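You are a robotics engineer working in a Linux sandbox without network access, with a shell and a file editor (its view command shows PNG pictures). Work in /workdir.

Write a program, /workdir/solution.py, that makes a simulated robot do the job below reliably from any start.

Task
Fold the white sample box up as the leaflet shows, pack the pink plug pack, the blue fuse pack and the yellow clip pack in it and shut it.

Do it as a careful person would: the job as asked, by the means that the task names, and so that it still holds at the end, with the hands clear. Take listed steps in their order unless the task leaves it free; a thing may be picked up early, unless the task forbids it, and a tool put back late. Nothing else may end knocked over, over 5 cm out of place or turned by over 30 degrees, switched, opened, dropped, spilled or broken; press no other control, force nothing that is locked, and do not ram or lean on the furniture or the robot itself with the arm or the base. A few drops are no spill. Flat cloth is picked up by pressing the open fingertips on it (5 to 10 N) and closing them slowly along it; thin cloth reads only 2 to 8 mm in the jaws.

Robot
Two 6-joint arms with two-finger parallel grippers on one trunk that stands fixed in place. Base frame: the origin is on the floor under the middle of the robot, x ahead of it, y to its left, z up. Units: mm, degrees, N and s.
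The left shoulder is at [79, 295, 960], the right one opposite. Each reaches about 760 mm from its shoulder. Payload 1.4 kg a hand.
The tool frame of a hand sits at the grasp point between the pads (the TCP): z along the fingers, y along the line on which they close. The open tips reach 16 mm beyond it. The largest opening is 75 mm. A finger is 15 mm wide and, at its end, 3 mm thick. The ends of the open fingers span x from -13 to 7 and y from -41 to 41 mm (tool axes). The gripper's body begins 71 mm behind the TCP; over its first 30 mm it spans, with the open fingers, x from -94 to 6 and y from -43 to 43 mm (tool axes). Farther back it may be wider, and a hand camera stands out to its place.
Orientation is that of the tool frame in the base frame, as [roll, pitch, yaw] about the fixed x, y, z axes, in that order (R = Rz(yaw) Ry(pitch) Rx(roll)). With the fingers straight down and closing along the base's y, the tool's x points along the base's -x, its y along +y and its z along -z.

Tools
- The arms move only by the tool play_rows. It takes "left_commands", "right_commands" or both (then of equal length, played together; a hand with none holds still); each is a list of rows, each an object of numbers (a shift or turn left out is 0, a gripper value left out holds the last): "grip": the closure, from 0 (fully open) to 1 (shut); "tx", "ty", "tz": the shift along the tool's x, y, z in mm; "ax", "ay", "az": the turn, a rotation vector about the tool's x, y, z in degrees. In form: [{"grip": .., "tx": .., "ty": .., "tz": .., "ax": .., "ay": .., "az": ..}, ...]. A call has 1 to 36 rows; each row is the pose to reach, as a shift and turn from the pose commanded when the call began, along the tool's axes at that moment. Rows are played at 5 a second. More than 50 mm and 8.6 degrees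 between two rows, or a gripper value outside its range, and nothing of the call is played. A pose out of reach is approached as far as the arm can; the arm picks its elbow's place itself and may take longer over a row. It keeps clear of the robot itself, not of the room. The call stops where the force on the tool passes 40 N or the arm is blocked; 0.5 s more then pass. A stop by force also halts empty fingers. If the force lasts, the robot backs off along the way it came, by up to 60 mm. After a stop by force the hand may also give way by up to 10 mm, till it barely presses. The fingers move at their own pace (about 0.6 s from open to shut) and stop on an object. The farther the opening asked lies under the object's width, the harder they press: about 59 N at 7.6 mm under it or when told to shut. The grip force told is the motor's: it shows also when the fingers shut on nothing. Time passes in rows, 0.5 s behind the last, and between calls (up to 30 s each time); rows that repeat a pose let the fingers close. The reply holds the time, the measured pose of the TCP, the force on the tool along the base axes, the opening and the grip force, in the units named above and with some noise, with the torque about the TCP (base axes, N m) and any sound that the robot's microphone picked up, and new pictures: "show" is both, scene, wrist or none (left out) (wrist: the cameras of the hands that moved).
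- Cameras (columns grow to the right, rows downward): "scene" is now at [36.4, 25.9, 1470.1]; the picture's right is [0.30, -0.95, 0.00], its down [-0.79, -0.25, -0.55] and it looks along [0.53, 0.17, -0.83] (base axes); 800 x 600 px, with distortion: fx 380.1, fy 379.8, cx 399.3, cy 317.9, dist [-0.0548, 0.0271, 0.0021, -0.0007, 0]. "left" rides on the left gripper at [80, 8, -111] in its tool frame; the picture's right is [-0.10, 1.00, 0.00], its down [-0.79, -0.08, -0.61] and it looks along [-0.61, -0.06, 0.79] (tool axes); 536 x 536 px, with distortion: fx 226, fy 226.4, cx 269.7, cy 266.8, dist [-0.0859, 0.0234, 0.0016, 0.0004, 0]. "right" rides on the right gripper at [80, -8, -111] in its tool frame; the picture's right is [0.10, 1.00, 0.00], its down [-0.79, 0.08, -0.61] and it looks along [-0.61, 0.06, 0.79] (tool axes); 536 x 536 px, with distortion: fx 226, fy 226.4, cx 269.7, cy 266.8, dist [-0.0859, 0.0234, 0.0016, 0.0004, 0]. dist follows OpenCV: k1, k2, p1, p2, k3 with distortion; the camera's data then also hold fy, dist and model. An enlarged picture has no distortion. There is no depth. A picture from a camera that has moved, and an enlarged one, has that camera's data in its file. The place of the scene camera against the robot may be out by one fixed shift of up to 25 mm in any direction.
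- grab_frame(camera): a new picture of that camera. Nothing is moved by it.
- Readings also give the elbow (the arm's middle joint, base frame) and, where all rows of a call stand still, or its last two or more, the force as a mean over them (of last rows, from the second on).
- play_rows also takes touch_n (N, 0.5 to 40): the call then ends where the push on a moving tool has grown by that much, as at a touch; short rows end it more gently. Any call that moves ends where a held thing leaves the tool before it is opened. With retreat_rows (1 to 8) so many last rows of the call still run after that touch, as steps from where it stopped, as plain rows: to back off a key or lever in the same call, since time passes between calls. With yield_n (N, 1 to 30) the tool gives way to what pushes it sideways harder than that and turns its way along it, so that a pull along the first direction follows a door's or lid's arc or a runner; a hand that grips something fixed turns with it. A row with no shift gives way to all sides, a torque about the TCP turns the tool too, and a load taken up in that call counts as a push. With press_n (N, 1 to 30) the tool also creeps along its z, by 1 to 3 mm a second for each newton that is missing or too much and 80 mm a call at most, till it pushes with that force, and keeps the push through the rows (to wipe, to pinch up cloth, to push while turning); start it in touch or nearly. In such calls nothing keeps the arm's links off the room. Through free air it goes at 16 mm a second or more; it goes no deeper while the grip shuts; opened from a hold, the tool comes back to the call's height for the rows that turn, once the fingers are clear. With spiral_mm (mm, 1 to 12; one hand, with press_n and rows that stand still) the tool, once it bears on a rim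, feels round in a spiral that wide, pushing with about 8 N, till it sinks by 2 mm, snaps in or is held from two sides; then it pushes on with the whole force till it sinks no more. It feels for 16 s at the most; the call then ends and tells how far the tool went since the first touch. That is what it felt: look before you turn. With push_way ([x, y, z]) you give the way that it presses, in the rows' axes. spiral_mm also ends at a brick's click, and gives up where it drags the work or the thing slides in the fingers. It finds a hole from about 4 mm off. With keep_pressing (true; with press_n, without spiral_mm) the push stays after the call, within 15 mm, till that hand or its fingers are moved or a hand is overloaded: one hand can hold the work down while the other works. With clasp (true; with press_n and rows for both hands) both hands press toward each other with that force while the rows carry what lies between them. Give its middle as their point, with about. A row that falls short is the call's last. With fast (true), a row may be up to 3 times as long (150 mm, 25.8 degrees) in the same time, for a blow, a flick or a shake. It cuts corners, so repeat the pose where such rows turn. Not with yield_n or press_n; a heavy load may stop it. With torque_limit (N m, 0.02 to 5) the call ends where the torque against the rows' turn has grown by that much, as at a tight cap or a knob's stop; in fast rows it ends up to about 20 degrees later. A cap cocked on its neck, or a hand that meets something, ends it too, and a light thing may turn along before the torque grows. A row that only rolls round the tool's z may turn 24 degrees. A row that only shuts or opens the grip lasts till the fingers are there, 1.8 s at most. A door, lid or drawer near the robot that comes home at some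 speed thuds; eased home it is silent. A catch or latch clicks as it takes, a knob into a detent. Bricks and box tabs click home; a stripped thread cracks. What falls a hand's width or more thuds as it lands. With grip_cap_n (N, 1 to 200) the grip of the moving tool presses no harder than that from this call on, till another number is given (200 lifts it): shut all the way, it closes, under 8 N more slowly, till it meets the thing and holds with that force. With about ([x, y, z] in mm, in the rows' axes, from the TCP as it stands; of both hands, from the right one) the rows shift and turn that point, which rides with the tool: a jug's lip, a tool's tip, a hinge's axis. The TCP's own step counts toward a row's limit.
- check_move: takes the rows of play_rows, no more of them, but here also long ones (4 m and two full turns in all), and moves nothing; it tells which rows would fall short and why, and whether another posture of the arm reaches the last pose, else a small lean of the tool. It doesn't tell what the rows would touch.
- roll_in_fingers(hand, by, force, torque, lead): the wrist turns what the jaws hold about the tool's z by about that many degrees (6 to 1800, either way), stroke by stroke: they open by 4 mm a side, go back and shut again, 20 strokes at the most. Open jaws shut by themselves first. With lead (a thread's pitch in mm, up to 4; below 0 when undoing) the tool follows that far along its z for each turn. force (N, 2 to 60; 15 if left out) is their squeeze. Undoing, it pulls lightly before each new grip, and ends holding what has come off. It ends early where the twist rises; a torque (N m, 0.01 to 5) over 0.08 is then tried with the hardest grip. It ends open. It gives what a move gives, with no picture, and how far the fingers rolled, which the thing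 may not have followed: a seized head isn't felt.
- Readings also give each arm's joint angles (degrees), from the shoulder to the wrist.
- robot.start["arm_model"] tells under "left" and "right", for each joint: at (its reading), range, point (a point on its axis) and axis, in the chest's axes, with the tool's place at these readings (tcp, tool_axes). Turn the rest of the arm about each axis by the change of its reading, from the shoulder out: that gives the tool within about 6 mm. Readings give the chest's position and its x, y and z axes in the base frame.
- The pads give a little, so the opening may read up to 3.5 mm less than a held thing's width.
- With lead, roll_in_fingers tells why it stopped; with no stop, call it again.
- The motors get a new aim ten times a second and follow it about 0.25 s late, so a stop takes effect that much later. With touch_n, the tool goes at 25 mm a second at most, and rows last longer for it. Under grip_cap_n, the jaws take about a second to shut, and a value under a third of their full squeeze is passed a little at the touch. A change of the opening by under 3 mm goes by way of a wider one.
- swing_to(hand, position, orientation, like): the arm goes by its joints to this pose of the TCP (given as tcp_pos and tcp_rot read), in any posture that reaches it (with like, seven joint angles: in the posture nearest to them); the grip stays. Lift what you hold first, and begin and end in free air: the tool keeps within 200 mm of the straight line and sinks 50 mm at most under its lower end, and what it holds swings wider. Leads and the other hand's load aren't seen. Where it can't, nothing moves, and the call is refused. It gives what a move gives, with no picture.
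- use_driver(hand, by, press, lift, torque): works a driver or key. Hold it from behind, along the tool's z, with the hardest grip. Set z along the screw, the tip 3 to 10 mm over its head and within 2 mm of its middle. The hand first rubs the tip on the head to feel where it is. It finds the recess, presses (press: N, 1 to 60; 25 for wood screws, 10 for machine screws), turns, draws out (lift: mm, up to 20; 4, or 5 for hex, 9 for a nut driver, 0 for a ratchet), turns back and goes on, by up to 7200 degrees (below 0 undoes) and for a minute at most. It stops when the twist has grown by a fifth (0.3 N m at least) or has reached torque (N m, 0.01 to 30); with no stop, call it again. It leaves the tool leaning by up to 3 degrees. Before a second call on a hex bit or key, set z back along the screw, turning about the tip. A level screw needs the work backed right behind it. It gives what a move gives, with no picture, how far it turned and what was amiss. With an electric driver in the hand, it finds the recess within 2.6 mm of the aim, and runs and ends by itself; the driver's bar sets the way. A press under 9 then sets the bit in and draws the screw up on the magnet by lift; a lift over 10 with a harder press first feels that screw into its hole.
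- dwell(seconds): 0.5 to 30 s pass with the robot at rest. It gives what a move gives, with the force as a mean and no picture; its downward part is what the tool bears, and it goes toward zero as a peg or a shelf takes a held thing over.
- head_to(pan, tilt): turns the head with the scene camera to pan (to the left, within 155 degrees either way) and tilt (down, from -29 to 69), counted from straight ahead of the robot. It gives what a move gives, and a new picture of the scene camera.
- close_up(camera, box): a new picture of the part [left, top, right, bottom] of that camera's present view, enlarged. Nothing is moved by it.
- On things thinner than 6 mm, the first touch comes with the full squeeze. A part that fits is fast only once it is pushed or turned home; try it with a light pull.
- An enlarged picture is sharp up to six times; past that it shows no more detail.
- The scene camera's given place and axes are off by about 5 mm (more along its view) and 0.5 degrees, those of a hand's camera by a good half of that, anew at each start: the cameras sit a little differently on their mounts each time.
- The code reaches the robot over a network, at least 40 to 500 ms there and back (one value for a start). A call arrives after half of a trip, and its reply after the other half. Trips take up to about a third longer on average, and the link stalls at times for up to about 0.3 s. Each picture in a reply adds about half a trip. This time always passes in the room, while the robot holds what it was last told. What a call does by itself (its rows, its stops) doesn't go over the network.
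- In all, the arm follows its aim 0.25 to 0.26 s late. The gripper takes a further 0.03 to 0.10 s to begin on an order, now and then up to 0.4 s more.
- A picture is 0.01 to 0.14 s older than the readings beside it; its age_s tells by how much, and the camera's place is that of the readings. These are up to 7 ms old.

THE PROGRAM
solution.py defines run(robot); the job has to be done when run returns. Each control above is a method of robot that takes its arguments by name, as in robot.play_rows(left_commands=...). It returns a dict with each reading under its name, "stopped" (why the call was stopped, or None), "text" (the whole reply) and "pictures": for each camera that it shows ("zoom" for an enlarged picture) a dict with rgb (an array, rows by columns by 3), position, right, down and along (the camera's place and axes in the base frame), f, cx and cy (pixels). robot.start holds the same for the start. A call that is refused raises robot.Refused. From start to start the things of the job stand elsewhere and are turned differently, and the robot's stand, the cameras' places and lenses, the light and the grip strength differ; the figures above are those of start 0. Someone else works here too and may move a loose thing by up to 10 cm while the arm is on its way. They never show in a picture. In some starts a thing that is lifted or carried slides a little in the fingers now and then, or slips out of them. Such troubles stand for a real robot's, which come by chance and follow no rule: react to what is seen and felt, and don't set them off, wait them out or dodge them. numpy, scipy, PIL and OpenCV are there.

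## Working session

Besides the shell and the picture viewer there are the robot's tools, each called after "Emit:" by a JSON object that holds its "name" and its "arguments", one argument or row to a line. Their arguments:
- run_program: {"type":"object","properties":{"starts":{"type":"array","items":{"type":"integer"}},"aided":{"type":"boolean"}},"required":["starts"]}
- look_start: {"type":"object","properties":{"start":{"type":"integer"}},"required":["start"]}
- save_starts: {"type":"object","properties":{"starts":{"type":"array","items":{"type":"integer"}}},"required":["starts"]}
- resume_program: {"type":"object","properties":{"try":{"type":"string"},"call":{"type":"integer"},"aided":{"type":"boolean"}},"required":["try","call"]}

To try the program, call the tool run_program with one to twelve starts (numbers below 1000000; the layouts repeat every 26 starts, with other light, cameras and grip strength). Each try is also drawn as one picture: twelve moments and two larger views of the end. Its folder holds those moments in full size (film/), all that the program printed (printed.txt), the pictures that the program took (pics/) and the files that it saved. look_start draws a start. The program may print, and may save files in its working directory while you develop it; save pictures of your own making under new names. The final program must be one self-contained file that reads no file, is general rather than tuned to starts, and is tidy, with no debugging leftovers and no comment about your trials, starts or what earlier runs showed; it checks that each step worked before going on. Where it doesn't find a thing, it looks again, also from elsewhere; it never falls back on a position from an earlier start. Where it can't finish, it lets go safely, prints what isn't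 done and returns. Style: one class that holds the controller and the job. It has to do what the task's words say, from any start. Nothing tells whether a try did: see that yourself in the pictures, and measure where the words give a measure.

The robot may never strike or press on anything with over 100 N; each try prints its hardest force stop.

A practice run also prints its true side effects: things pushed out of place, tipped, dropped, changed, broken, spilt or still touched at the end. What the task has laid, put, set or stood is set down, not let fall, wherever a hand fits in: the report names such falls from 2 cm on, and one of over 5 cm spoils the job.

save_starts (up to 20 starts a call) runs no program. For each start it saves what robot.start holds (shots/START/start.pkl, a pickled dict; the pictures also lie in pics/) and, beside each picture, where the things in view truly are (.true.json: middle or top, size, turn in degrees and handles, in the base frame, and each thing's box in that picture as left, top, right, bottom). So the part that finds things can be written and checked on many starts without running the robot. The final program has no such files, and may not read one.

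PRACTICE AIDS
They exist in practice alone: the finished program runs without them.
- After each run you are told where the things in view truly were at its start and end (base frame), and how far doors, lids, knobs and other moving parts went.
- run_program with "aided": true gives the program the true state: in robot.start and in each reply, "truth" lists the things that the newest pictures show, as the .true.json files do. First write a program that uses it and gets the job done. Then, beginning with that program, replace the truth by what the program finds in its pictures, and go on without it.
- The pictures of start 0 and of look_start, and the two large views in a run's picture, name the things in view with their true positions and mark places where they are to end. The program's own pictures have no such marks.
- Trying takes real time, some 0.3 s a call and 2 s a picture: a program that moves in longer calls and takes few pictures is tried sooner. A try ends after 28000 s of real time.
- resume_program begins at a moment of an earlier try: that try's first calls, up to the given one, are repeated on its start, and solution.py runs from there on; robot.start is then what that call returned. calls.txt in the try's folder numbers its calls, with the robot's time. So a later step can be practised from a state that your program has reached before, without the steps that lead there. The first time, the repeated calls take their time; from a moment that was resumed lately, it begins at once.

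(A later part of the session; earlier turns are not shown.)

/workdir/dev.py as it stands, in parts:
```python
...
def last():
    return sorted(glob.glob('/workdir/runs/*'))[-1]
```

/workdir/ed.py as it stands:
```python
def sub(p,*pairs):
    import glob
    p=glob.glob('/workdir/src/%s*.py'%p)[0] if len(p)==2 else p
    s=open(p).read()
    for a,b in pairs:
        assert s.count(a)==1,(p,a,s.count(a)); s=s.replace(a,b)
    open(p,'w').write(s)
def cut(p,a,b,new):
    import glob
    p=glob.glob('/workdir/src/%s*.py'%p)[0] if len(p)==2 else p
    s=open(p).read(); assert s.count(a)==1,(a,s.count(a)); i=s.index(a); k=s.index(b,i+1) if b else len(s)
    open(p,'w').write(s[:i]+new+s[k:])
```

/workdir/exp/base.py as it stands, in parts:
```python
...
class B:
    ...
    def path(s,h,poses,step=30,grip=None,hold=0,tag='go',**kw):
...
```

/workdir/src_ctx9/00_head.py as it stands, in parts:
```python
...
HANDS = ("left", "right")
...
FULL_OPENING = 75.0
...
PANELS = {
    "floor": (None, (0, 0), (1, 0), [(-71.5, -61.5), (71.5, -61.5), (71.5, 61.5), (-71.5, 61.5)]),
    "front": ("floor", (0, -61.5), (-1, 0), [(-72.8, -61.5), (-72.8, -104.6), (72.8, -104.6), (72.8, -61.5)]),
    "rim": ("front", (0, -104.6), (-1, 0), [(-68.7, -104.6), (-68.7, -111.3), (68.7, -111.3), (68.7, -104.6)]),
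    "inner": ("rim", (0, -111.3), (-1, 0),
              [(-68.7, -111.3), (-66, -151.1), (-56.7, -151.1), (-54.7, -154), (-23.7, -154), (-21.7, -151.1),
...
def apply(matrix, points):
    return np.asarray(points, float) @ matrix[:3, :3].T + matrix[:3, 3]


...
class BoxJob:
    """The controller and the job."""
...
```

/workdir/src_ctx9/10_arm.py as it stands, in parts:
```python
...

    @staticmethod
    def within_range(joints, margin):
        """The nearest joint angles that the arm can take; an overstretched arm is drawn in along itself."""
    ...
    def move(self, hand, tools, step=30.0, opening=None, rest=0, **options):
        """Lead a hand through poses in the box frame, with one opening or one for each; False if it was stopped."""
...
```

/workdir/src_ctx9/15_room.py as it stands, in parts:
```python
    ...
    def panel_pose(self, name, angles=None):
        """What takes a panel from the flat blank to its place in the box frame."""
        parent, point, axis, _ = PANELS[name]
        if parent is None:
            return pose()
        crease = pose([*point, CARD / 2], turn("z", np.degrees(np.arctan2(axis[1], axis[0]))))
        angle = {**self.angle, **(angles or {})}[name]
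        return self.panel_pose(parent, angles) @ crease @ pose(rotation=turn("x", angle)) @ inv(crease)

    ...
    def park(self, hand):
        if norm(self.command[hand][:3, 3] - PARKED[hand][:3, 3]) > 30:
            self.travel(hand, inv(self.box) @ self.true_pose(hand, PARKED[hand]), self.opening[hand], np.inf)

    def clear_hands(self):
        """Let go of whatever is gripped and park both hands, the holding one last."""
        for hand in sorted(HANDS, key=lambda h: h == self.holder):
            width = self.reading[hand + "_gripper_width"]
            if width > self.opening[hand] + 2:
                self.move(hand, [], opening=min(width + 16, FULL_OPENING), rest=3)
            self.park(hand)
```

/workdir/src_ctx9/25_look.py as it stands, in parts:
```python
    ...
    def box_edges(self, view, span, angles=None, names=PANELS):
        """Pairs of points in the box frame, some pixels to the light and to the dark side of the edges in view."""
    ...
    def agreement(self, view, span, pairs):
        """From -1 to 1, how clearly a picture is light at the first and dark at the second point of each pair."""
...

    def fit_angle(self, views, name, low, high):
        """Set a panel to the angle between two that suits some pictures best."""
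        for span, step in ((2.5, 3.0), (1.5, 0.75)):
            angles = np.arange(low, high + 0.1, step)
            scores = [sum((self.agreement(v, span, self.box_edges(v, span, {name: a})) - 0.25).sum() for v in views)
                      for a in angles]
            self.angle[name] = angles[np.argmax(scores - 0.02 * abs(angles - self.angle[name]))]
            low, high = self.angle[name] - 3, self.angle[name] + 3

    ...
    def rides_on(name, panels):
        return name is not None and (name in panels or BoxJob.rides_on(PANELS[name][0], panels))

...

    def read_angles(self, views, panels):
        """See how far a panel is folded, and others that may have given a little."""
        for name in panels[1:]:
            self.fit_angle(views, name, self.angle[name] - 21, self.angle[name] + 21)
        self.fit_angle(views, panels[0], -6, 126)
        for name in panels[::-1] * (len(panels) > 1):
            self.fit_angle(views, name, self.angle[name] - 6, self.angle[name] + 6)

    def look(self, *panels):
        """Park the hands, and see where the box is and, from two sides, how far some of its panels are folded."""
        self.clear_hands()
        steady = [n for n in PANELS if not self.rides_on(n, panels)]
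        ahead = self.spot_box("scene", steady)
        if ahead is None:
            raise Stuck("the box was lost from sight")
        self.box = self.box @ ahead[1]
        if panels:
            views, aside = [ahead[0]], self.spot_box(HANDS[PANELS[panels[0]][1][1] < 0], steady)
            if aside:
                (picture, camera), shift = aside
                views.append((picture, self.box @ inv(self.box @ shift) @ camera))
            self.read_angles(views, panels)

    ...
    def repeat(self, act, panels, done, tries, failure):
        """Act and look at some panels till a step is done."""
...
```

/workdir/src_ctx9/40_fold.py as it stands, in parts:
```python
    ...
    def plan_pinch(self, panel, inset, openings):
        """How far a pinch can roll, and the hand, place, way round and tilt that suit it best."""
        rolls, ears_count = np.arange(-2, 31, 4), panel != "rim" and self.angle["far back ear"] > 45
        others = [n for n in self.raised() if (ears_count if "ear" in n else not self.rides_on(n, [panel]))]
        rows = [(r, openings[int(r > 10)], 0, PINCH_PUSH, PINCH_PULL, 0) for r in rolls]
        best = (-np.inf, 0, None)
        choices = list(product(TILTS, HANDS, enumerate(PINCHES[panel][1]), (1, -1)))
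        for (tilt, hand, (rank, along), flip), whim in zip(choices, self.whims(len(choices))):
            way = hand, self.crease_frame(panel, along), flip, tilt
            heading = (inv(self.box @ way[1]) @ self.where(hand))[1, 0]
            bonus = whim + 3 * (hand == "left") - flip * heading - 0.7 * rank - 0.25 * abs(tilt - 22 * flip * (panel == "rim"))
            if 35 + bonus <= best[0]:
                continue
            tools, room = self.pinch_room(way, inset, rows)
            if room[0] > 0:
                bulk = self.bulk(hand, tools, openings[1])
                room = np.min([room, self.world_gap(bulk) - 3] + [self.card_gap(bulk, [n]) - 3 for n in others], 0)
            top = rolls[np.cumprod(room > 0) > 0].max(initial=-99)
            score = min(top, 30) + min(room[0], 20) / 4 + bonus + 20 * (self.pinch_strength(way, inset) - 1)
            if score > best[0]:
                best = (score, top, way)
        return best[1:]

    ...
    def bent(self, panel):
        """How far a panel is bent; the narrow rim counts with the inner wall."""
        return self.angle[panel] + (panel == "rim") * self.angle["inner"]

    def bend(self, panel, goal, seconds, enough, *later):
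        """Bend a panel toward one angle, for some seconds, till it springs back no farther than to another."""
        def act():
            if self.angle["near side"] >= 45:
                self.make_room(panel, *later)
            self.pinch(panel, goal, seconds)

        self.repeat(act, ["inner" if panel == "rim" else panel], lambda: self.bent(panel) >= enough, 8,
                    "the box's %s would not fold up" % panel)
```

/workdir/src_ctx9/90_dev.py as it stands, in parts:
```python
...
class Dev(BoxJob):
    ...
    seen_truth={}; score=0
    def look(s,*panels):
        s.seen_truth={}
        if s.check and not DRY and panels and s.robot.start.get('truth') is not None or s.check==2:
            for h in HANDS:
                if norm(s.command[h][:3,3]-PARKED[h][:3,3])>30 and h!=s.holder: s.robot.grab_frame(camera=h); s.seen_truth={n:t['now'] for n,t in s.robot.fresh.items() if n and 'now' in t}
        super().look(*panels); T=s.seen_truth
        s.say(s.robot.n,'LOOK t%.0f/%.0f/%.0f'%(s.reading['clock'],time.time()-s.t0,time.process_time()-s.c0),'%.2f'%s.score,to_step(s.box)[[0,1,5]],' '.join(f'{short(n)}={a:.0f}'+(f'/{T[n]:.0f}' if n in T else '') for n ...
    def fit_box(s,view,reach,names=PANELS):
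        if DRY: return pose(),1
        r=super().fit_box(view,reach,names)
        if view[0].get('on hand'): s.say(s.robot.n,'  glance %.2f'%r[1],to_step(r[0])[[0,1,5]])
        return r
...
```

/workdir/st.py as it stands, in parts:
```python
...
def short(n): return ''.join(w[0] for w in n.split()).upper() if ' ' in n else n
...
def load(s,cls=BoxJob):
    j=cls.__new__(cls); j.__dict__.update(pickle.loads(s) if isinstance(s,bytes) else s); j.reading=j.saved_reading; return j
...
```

```bash
cd /workdir && cat > /tmp/e1.py <<'E'
from ed import *
sub('15',('''        angle = {**self.angle, **(angles or {})}[name]
''','''        angle = {**self.angle, **(angles or {})}["rim" if name == "inner" else name]
'''),('''"""What takes a panel from the flat blank to its place in the box frame."""''','''"""What takes a panel from the flat blank to its place in the box frame; the rim's two creases bend alike."""'''))
cut('15','    def clear_hands',None,'''    def clear_hands(self):
        """Let go of whatever is gripped and park both hands, the holding one last."""
        for hand in sorted(HANDS, key=lambda h: h == self.holder) * 3:
            width = self.reading[hand + "_gripper_width"]
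            try:
                if width > self.opening[hand] + 2:
                    self.move(hand, [], opening=min(width + 12, FULL_OPENING), rest=3)
                self.park(hand)
            except (Astray, self.robot.Refused) as why:
                print("Parking again:", why)

''')
cut('25','    def fit_angle','    @staticmethod\n    def rides_on','''    def fit_angles(self, views, span, choices):
        """Set some panels to those of some angles that suit some pictures best."""
        def merit(angles):
            seen = sum((self.agreement(v, span, self.box_edges(v, span, angles)) - 0.25).sum() for v in views)
            return seen - 0.02 * sum(abs(a - self.angle[n]) for n, a in angles.items())

        self.angle.update(max((dict(zip(choices, angles)) for angles in product(*choices.values())), key=merit))

''')
cut('25','    def read_angles','    def look','''    def read_angles(self, views, panels):
        """See how far a panel is folded, and maybe another one that it rides on."""
        steps = {n: len(panels) * (1.5 if n in ("lid", "rim") else 3.0) for n in panels}
        self.fit_angles(views, 2.5 * len(panels), {n: np.arange(*self.fold_range(n, panels), s) for n, s in steps.items()})
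        for span, share, count in ((2.5, 0.5, 3), (1.5, 0.25, 4))[-len(panels):]:
            self.fit_angles(views, span, {n: self.angle[n] + share * s * np.arange(-count, count + 1) for n, s in steps.items()})

    @staticmethod
    def fold_range(name, panels):
        if len(panels) == 1 or "ear" in name:
            return -6, 127
        return (48 if "side" in name else 0), 100

''')
sub('40',('''        """How far a panel is bent; the narrow rim counts with the inner wall."""
        return self.angle[panel] + (panel == "rim") * self.angle["inner"]''','''        """How far a panel is bent; the narrow rim counts with both its creases."""
        return self.angle[panel] * (1 + (panel == "rim"))'''),
('''        self.repeat(act, ["inner" if panel == "rim" else panel], lambda: self.bent(panel) >= enough, 8,
                    "the box's %s would not fold up" % panel)''','''        self.repeat(act, [panel], lambda: self.bent(panel) >= enough, 8, "the box's %s would not fold up" % panel)'''))
E
python3 - <<'E'
exec(open('/tmp/e1.py').read())
E
cat > /tmp/t3.py <<'E'
import sys; sys.path.insert(0,'/workdir')
from st import *
for f in sorted(glob.glob('/workdir/runs/071_*/look_*.pkl')):
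    d=pickle.load(open(f,'rb')); P=list(d['panels']); T=d['truth']
    if not any('ear' in p or p in('rim','inner') for p in P): continue
    j=load(d['state']); view={k:v for k,v in d['pic'].items() if isinstance(k,str)},d['cam']
    P=sorted(P,key=lambda p:'ear' not in p) if 'rim' not in P else ['rim','front']
    t=time.time(); sh,sc=j.fit_box(view,24,[n for n in PANELS if not j.rides_on(n,P)]); j.box=j.box@sh; t1=time.time(); j.read_angles([view],P)
    print(f[18:-4],'%.2f %.1f %.1fs'%(sc,t1-t,time.time()-t1),' '.join('%s %.0f/%.0f'%(short(n),j.bent(n),T.get(n,np.nan)+(n=='rim')*T.get('inner',0)) for n in P))
E
python3 /tmp/t3.py
```

```text
start0/look_048 0.91 0.6 0.7s NS 17/18
start0/look_059 0.88 0.5 0.7s NS 33/35
start0/look_070 0.88 0.5 0.7s NS 62/64
start0/look_082 0.92 0.5 0.7s NS 75/76
start0/look_093 0.93 0.5 0.7s NS 74/75
start0/look_182 0.71 0.5 3.3s FBE -2/96 FS 69/70
start0/look_196 0.89 0.5 6.5s NS 66/68 NBE -9/97
start0/look_216 0.92 0.5 3.5s FFE 80/90 FS 50/66
start0/look_232 0.85 0.6 6.7s NS 75/76 NFE 15/15
start0/look_253 0.84 0.5 0.7s NS 74/nan
start0/look_254 0.84 0.5 0.7s NS 74/nan
start0/look_268 0.83 0.5 0.7s NS 73/74
start0/look_280 0.72 0.5 6.8s rim 14/14 front -2/-0
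start0/look_293 0.73 0.5 7.4s rim 16/16 front -2/0
start0/look_307 0.59 0.5 7.3s rim 22/19 front -4/0
start0/look_319 0.56 0.5 6.7s rim 26/24 front -4/-1
start0/look_335 0.56 0.6 6.3s rim 27/24 front -4/-1
start0/look_353 0.57 0.5 7.1s rim 28/25 front -4/-0
start10/look_048 0.86 0.7 1.0s NS 22/23
start10/look_056 0.86 0.5 0.8s NS 68/70
start10/look_066 0.85 0.5 0.7s NS 78/79
start10/look_110 0.82 0.6 4.1s FBE 93/94 FS 68/68
start10/look_127 0.88 0.6 7.5s NS 70/72 NBE -3/99
start10/look_142 0.89 0.7 4.4s FFE 81/98 FS 50/65
start10/look_161 0.88 0.6 6.1s NS 70/72 NFE 86/-0
start10/look_180 0.87 0.6 6.3s NS 70/72 NFE -6/-0
start10/look_204 0.87 0.5 5.9s NS 70/72 NFE 86/-0
start10/look_222 0.87 0.5 6.1s NS 70/72 NFE 86/-0
start3/look_047 0.87 0.5 0.7s NS 16/18
start3/look_055 0.87 0.5 0.7s NS 33/35
start3/look_066 0.83 0.5 0.7s NS 56/66
start3/look_076 0.86 0.5 0.7s NS 74/76
start3/look_085 0.88 0.5 0.7s NS 72/74
start3/look_128 0.86 0.5 3.4s FBE 94/96 FS 69/68
start3/look_143 0.71 0.5 6.1s NS 58/75 NBE 42/40
start3/look_160 0.71 0.6 6.8s NS 58/75 NBE 40/40
start3/look_175 0.73 0.5 6.8s NS 70/71 NBE 90/91
start3/look_190 0.78 0.5 4.0s FFE -6/-2 FS 51/nan
start3/look_212 0.73 0.5 3.3s FFE 9/0 FS 39/nan
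start3/look_223 0.73 0.5 4.2s FFE 9/0 FS 39/6
start3/look_234 0.73 0.7 4.9s FFE 9/0 FS 39/7
start5/look_048 0.89 0.6 0.8s NS 22/24
start5/look_056 0.86 0.5 0.7s NS 32/34
start5/look_064 0.82 0.5 0.8s NS 67/68
start5/look_074 0.88 0.5 0.8s NS 77/79
start5/look_083 0.90 0.5 0.8s NS 76/77
start5/look_139 0.86 0.6 3.5s FBE 96/97 FS 68/67
start5/look_156 0.91 0.5 6.1s NS 70/71 NBE 14/100
start5/look_171 0.85 0.5 3.3s FFE 86/96 FS 66/66
start5/look_183 0.90 0.5 5.9s NS 75/77 NFE 4/44
start5/look_197 0.90 0.5 5.6s NS 63/78 NFE -2/90
start5/look_222 0.84 0.4 6.4s rim 12/15 front 0/0
start5/look_235 0.86 0.5 6.4s rim 18/18 front -2/0
start5/look_245 0.85 0.5 6.7s rim 22/24 front -2/-1
start5/look_257 0.83 0.5 6.7s rim 27/26 front -3/-1
start5/look_267 0.82 0.5 7.0s rim 27/27 front -3/-1
start5/look_277 0.79 0.5 6.4s rim 81/28 front -3/-0
start7/look_049 0.87 0.5 0.7s NS 19/20
start7/look_057 0.80 0.5 0.6s NS 63/65
start7/look_067 0.87 0.5 0.7s NS 78/79
start7/look_115 0.88 0.5 0.7s NS 77/78
start7/look_136 0.87 0.5 0.7s NS 76/77
```

```bash
cd /workdir && python3 - <<'E'
from ed import *
sub('40',('(ears_count if "ear" in n else','(ears_count if n.endswith(" ear") else'))
cut('25','    def read_angles','    def look','''    def read_angles(self, views, panel, *carrier):
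        """See how far a panel is folded, and maybe one that it rides on: first one by one, and if in doubt together."""
        def refine(name, reach):
            self.fit_angles(views, 2.5, {name: np.arange(-6, 127, 3) if reach is None else self.angle[name] + np.r_[-reach:reach + 1:3]})
            self.fit_angles(views, 1.5, {name: self.angle[name] + np.linspace(-3, 3, 9)})

        for name, reach in [(n, 21) for n in carrier] + [(panel, None)] + [(n, 6) for c in carrier for n in (c, panel)]:
            refine(name, reach)
        if carrier and self.clearness(views, [panel, *carrier]) < 0.55:
            self.fit_angles(views, 3, {n: np.arange(0, 105, 4) for n in (panel, *carrier)})
            for name in (*carrier, panel):
                refine(name, 3)

    def clearness(self, views, panels):
        """How clearly some pictures show the edges of some panels, and of those that ride on them."""
        names = [n for n in PANELS if self.rides_on(n, panels)]
        return np.concatenate([[0]] + [self.agreement(v, 1.5, self.box_edges(v, 1.5, names=names)) for v in views]).mean()

''')
sub('25',('self.read_angles(views, panels)','self.read_angles(views, *panels)'))
sub('/tmp/t3.py',("'ear' in p or","' ear' in p or"),("'ear' not in p","' ear' not in p"),("j.read_angles([view],P)","j.read_angles([view],*P); sc=j.clearness([view],P)"))
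E
python3 /tmp/t3.py
```

```text
start0/look_182 0.81 0.7 2.2s FBE 95/96 FS 69/70
start0/look_196 0.91 0.5 1.7s NBE 96/97 NS 66/68
start0/look_216 0.71 0.5 1.4s FFE 92/90 FS 65/66
start0/look_232 0.48 0.5 10.3s NFE 17/15 NS 66/76
start0/look_280 0.65 0.5 1.3s rim 6/14 front 2/-0
start0/look_293 0.79 0.5 1.4s rim 16/16 front -2/0
start0/look_307 0.62 0.5 1.3s rim 24/19 front -5/0
start0/look_319 0.58 0.5 1.6s rim 27/24 front -5/-1
start0/look_335 0.55 0.5 1.4s rim 28/24 front -5/-1
start0/look_353 0.64 0.5 1.3s rim 84/25 front -10/-0
start10/look_110 0.88 0.5 1.7s FBE 93/94 FS 68/68
start10/look_127 0.90 0.8 2.0s NBE 99/99 NS 70/72
start10/look_142 0.85 0.8 2.7s FFE 100/98 FS 65/65
start10/look_161 0.89 0.7 2.1s NFE -1/-0 NS 70/72
start10/look_180 0.88 0.7 1.7s NFE -1/-0 NS 70/72
start10/look_204 0.90 0.5 1.5s NFE -1/-0 NS 70/72
start10/look_222 0.89 0.5 1.4s NFE -1/-0 NS 70/72
start3/look_128 0.87 0.5 1.4s FBE 95/96 FS 70/68
start3/look_143 0.79 0.5 10.9s NBE 40/40 NS 74/75
start3/look_160 0.80 0.6 1.5s NBE 39/40 NS 74/75
start3/look_175 0.78 0.5 1.5s NBE 90/91 NS 70/71
start3/look_190 0.80 0.5 1.4s FFE 13/-2 FS 34/nan
start3/look_212 0.83 0.6 1.5s FFE 9/0 FS 39/nan
start3/look_223 0.82 0.5 1.4s FFE 9/0 FS 39/6
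start3/look_234 0.80 0.6 1.9s FFE 9/0 FS 39/7
start5/look_139 0.91 0.7 2.1s FBE 96/97 FS 68/67
start5/look_156 0.74 0.7 2.1s NBE 100/100 NS 70/71
start5/look_171 0.87 0.7 2.0s FFE 98/96 FS 67/66
start5/look_183 0.80 0.6 2.0s NFE 45/44 NS 75/77
start5/look_197 0.72 0.7 1.8s NFE 92/90 NS 76/78
start5/look_222 0.69 0.6 1.4s rim 4/15 front 2/0
start5/look_235 0.82 0.5 1.4s rim 15/18 front 0/0
start5/look_245 0.81 0.5 1.5s rim 26/24 front -3/-1
start5/look_257 0.78 0.5 10.4s rim 26/26 front -2/-1
start5/look_267 0.58 0.5 1.4s rim 88/27 front -7/-1
start5/look_277 0.66 0.5 1.7s rim 33/28 front -5/-0
```

```bash
cd /workdir && python3 - <<'E'
from st import *
j=BoxJob.__new__(BoxJob); j.angle=dict.fromkeys(PANELS,0.)
for b,e,f,a in ((91,32,64,20),(89,31,74,20),(86,28,87,21),(86,25,98,22),(86,21,107,23),(86,17,107,23),(86,13,103,23)):
    A=dict(back=b,lid=180-b-e,flap=f); F=j.panel_pose('flap',A)
    p=apply(F,(0,217.6+a,0))[1:]; c=apply(F,(0,217.6,1.5))[1:]; l=apply(j.panel_pose('lid',A),(0,104.7,1.5))[1:]
    mf=35+2.5*(f-58)
    F2=np.linalg.solve([[-(p-c)[1],(p-c)[0]],[-(p-l)[1],(p-l)[0]]],[mf,180])
    print(b,e,f,'P',p,'C',c,'tip',apply(F,(0,252,0))[1:],'force',F2,'back moment',np.cross(p-[61.5,1.5],F2).round())
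E
```

```text
91 32 64 P [-52.8  95.2] C [-35.  104.5] tip [-65.   87.6] force [ 1.3 -2.2] back moment 127.0
89 31 74 P [-50.2  90.3] C [-34.5 102.8] tip [-60.7  80.5] force [ 2.6 -2.7] back moment 64.0
86 28 87 P [-47.3  80.4] C [-35.2  97.6] tip [-54.2  68.9] force [ 4.2 -2.9] back moment -9.0
86 25 98 P [-45.7  71.7] C [-37.8  92.3] tip [-49.3  59.9] force [ 5.4 -3. ] back moment -63.0
86 21 107 P [-44.   62.2] C [-40.9  85.1] tip [-44.8  50.8] force [ 6.5 -2.7] back moment -109.0
86 17 107 P [-45.   54.6] C [-43.5  77.6] tip [-45.   43.2] force [ 6.7 -2.3] back moment -116.0
86 13 103 P [-47.  47.] C [-45.5  70. ] tip [-47.   35.6] force [ 6.3 -1.7] back moment -97.0<stdin>:8: DeprecationWarning: Arrays of 2-dimensional vectors are deprecated. Use arrays of 3-dimensional vectors instead. (deprecated in NumPy 2.0)
```

```bash
cd /workdir && grep -h -o "'[^']*\(click\|heard\|thud\)[^']*'" runs/0[4-7]*/log.txt | sort | uniq -c; grep -h -o "\] [a-z].*$" runs/0[4-7]*/log.txt | grep -v '^\] ex\|^\] w\|gap\|tilt\|^\] at\|res \|sag\|=' | sed 's/[0-9.]\+/N/g' | sort | uniq -c | sort -rn | head; for r in 057 058 059; do echo == $r; grep '^#' runs/${r}_start7/log.txt | grep -v room | cut -c1-150 | tail -22; done
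```

```text
      1 'heard: click, click'
     21 ] stopped in row N (left hand): the arm was blocked (hand on something outside); the commanded pose is now the measured one
     11 ] stopped in row N (left hand): the force on the tool passed its limit at N N (the readings are from after the stop); the commanded pose is now the measured one
      4 ] stopped in row N (right hand): the force on the tool passed its limit at N N (the readings are from after the stop); the commanded pose is now the measured one
      3 ] stopped in row N (right hand): the held thing left the tool; the commanded pose is now the measured one
      3 ] stopped in row N (left hand): the arm was blocked; the commanded pose is now the measured one
      1 ] stopped in row N (right hand): the arm was blocked (hand on something outside); the commanded pose is now the measured one
      1 ] stopped in row N (left hand): the held thing left the tool; the commanded pose is now the measured one
== 057
# 268 miss [-1.  -3.1 -6.7] ex [-10. -16. -16.] F [ 1. -2.  3.] w22 front=76 rim=49 inner=20 NS=76
# 270 miss [-0.7  2.  -0.1] ex [-10. -15. -16.] F [-0. -3.  1.] w30 front=79 rim=52 inner=20 NS=76
# 272 miss [-0.2 -2.1  1.1] ex [-10. -16. -15.] F [-1. -2.  1.] w35 front=89 rim=52 inner=21 NS=78
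# 274 miss [ 0.4 -0.8  0.8] ex [-10. -16. -15.] F [-1. -4.  7.] w31 front=92 rim=52 inner=36 NS=82
# 276 miss [ 0.4 -2.  -4.8] ex [-10. -16. -16.] F [-1. -5. 12.] w27 front=91 rim=60 inner=36 NS=85
# 278 miss [ 0.2 -2.3 -3. ] ex [-10. -16. -16.] F [-1. -4. 11.] w27 front=91 rim=65 inner=36 NS=87
# 280 miss [-0.1 -2.1  0.4] ex [-10. -16. -16.] F [-1. -3. 10.] w27 front=90 rim=79 inner=38 NS=90
# 282 miss [ 6.8 -0.1 24.8] ex [ -6. -16. -11.] F [0. 0. 3.] w25 front=88 rim=96 inner=62 NS=90
# 284 miss [ 6.4  1.  24.4] ex [ -2. -15.  -6.] F [-1.  1. -0.] w25 front=88 rim=96 inner=62 NS=90
# 286 miss [ 6.2  1.6 23.8] ex [  2. -14.  -1.] F [-1.  1. -2.] w25 front=88 rim=96 inner=62 NS=90
# 288 miss [ 5.8  1.6 22.7] ex [  5. -14.   4.] F [-1.  1. -2.] w25 front=88 rim=96 inner=62 NS=90
# 290 miss [ 5.7  2.4 19.7] ex [  9. -12.   9.] F [-1.  2. -3.] w18 front=88 rim=79 inner=88 NS=89
# 292 miss [ 5.4  2.9 19.3] ex [ 12. -10.  14.] F [-2.  1. -5.] w18 front=88 rim=78 inner=89 NS=89
# 294 miss [ 4.4  3.5 14.6] ex [15. -8. 16.] F [-2.  1. -3.] w17 front=89 rim=78 inner=90 NS=89
# 297 miss [-0.5  3.7  5.3] ex [14. -6. 16.] F [ 0.  2. -1.] w10 front=90 rim=70 inner=108 NS=88
# 299 miss [-0.1  5.   5.1] ex [14. -3. 16.] F [-1.  1. -1.] w10 front=90 rim=70 inner=108 NS=88
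# 301 miss [-0.   5.1  4.5] ex [14.  0. 16.] F [-1. -0. -1.] w10 front=90 rim=70 inner=108 NS=88
# 303 miss [0.1 4.8 4. ] ex [14.  3. 16.] F [-2. -1. -1.] w10 front=90 rim=70 inner=109 NS=88
# saved 304 
# 306 miss [0. 0. 0.] ex [0. 0. 0.] F [-1. -1. -1.] w9 front=90 rim=74 inner=106 NS=88
# 308 miss [0. 0. 0.] ex [0. 0. 0.] F [-1. -1. -1.] w9 front=90 rim=74 inner=106 NS=88
# saved 309 
== 058
# 283 miss [0. 0. 0.] ex [0. 0. 0.] F [ 0. -0.  3.] w19 front=88 rim=82 inner=83 NS=89
# 285 miss [0. 0. 0.] ex [0. 0. 0.] F [ 0. -1.  3.] w14 front=89 rim=72 inner=101 NS=88
# 287 miss [0. 0. 0.] ex [0. 0. 0.] F [ 0. -0.  4.] w9 front=90 rim=74 inner=106 NS=88
# 289 miss [0. 0. 0.] ex [0. 0. 0.] F [1. 1. 4.] w9 front=90 rim=74 inner=106 NS=88
# 289 a right aim [-14.9 -70.5  -7.1] at [ -0.6 -59.2   3.9] F [1.3 1.2 3.9] gap 43/77 
# 291 miss [0. 0. 0.] ex [0. 0. 0.] F [2. 2. 4.] w9 front=90 rim=75 inner=106 NS=88
# 293 miss [0. 0. 0.] ex [0. 0. 0.] F [1. 1. 2.] w20 front=90 rim=76 inner=103 NS=88
== 059
# 295 miss [-3.7 -1.8 -0.7] ex [-2. -1. -0.] F [-2. -3.  0.] w36 front=90 rim=76 inner=103 NS=88
# 297 miss [-3.7 -1.9 -3. ] ex [-4. -2. -2.] F [0. 0. 0.] w0 front=90 rim=76 inner=102 NS=88
# 299 miss [0.8 1.4 4.9] ex [-4. -1.  1.] F [1. 1. 0.] w0 front=90 rim=76 inner=102 NS=88
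# 301 miss [0.6 0.5 2.3] ex [-4. -1.  2.] F [-1. -1. -0.] w0 front=90 rim=76 inner=102 NS=88
# 303 miss [-1.  -0.9 -0.8] ex [-4. -2.  2.] F [-0. -1. -0.] w0 front=90 rim=77 inner=102 NS=88
# 305 miss [-1.4 -1.9 -3.9] ex [-5. -3. -1.] F [ 1.  1. -0.] w0 front=90 rim=77 inner=102 NS=88
# 307 miss [ 0.5 -0.5  0.5] ex [-5. -3. -0.] F [ 0.  0. -0.] w0 front=90 rim=77 inner=102 NS=88
# 308 p right aim [ -2.8 -65.1  38.3] at [  4.8 -58.4  47.8] F [0.8 0.7 3.6] gap 52/86 
# 309 miss [0. 0. 0.] ex [0. 0. 0.] F [1. 1. 4.] w0 front=89 rim=81 inner=98 NS=89
# 310 p right aim [-13.5 -78.   16. ] at [  5.  -59.2  45.9] F [ 0.8  0.8 10.2] gap 52/87 
# 311 miss [0. 0. 0.] ex [0. 0. 0.] F [ 1.  1. 10.] w0 front=89 rim=81 inner=98 NS=89
# 312 p right aim [-25.1 -91.7  -5.1] at [  3.2 -58.3  43.6] F [ 2.3  1.4 17.8] gap 50/80 
# 313 miss [0. 0. 0.] ex [0. 0. 0.] F [ 2.  1. 18.] w0 front=89 rim=85 inner=94 NS=89
# 314 p right aim [ -37.4 -106.4  -24.7] at [  1.9 -59.1  40.5] F [ 0.9  0.5 21.7] gap 50/78 
# 315 miss [0. 0. 0.] ex [0. 0. 0.] F [ 1.  1. 22.] w0 front=90 rim=89 inner=90 NS=89
# 316 p right aim [ -43.6 -113.6  -33.5] at [  0.9 -59.8  38.8] F [ 1.5  0.9 25.7] gap 50/79 
# 317 miss [0. 0. 0.] ex [0. 0. 0.] F [ 2.  1. 26.] w0 front=90 rim=91 inner=88 NS=89
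# 319 miss [0. 0. 0.] ex [0. 0. 0.] F [-0.  0. -0.] w0 front=89 rim=91 inner=88 NS=89
# 325 LOOK [-43.4  20.2  -0.2] rim=13 inner=7 FS=78 FFE=94 FBE=83 NS=82 NFE=78 NBE=89
# saved 326 
```

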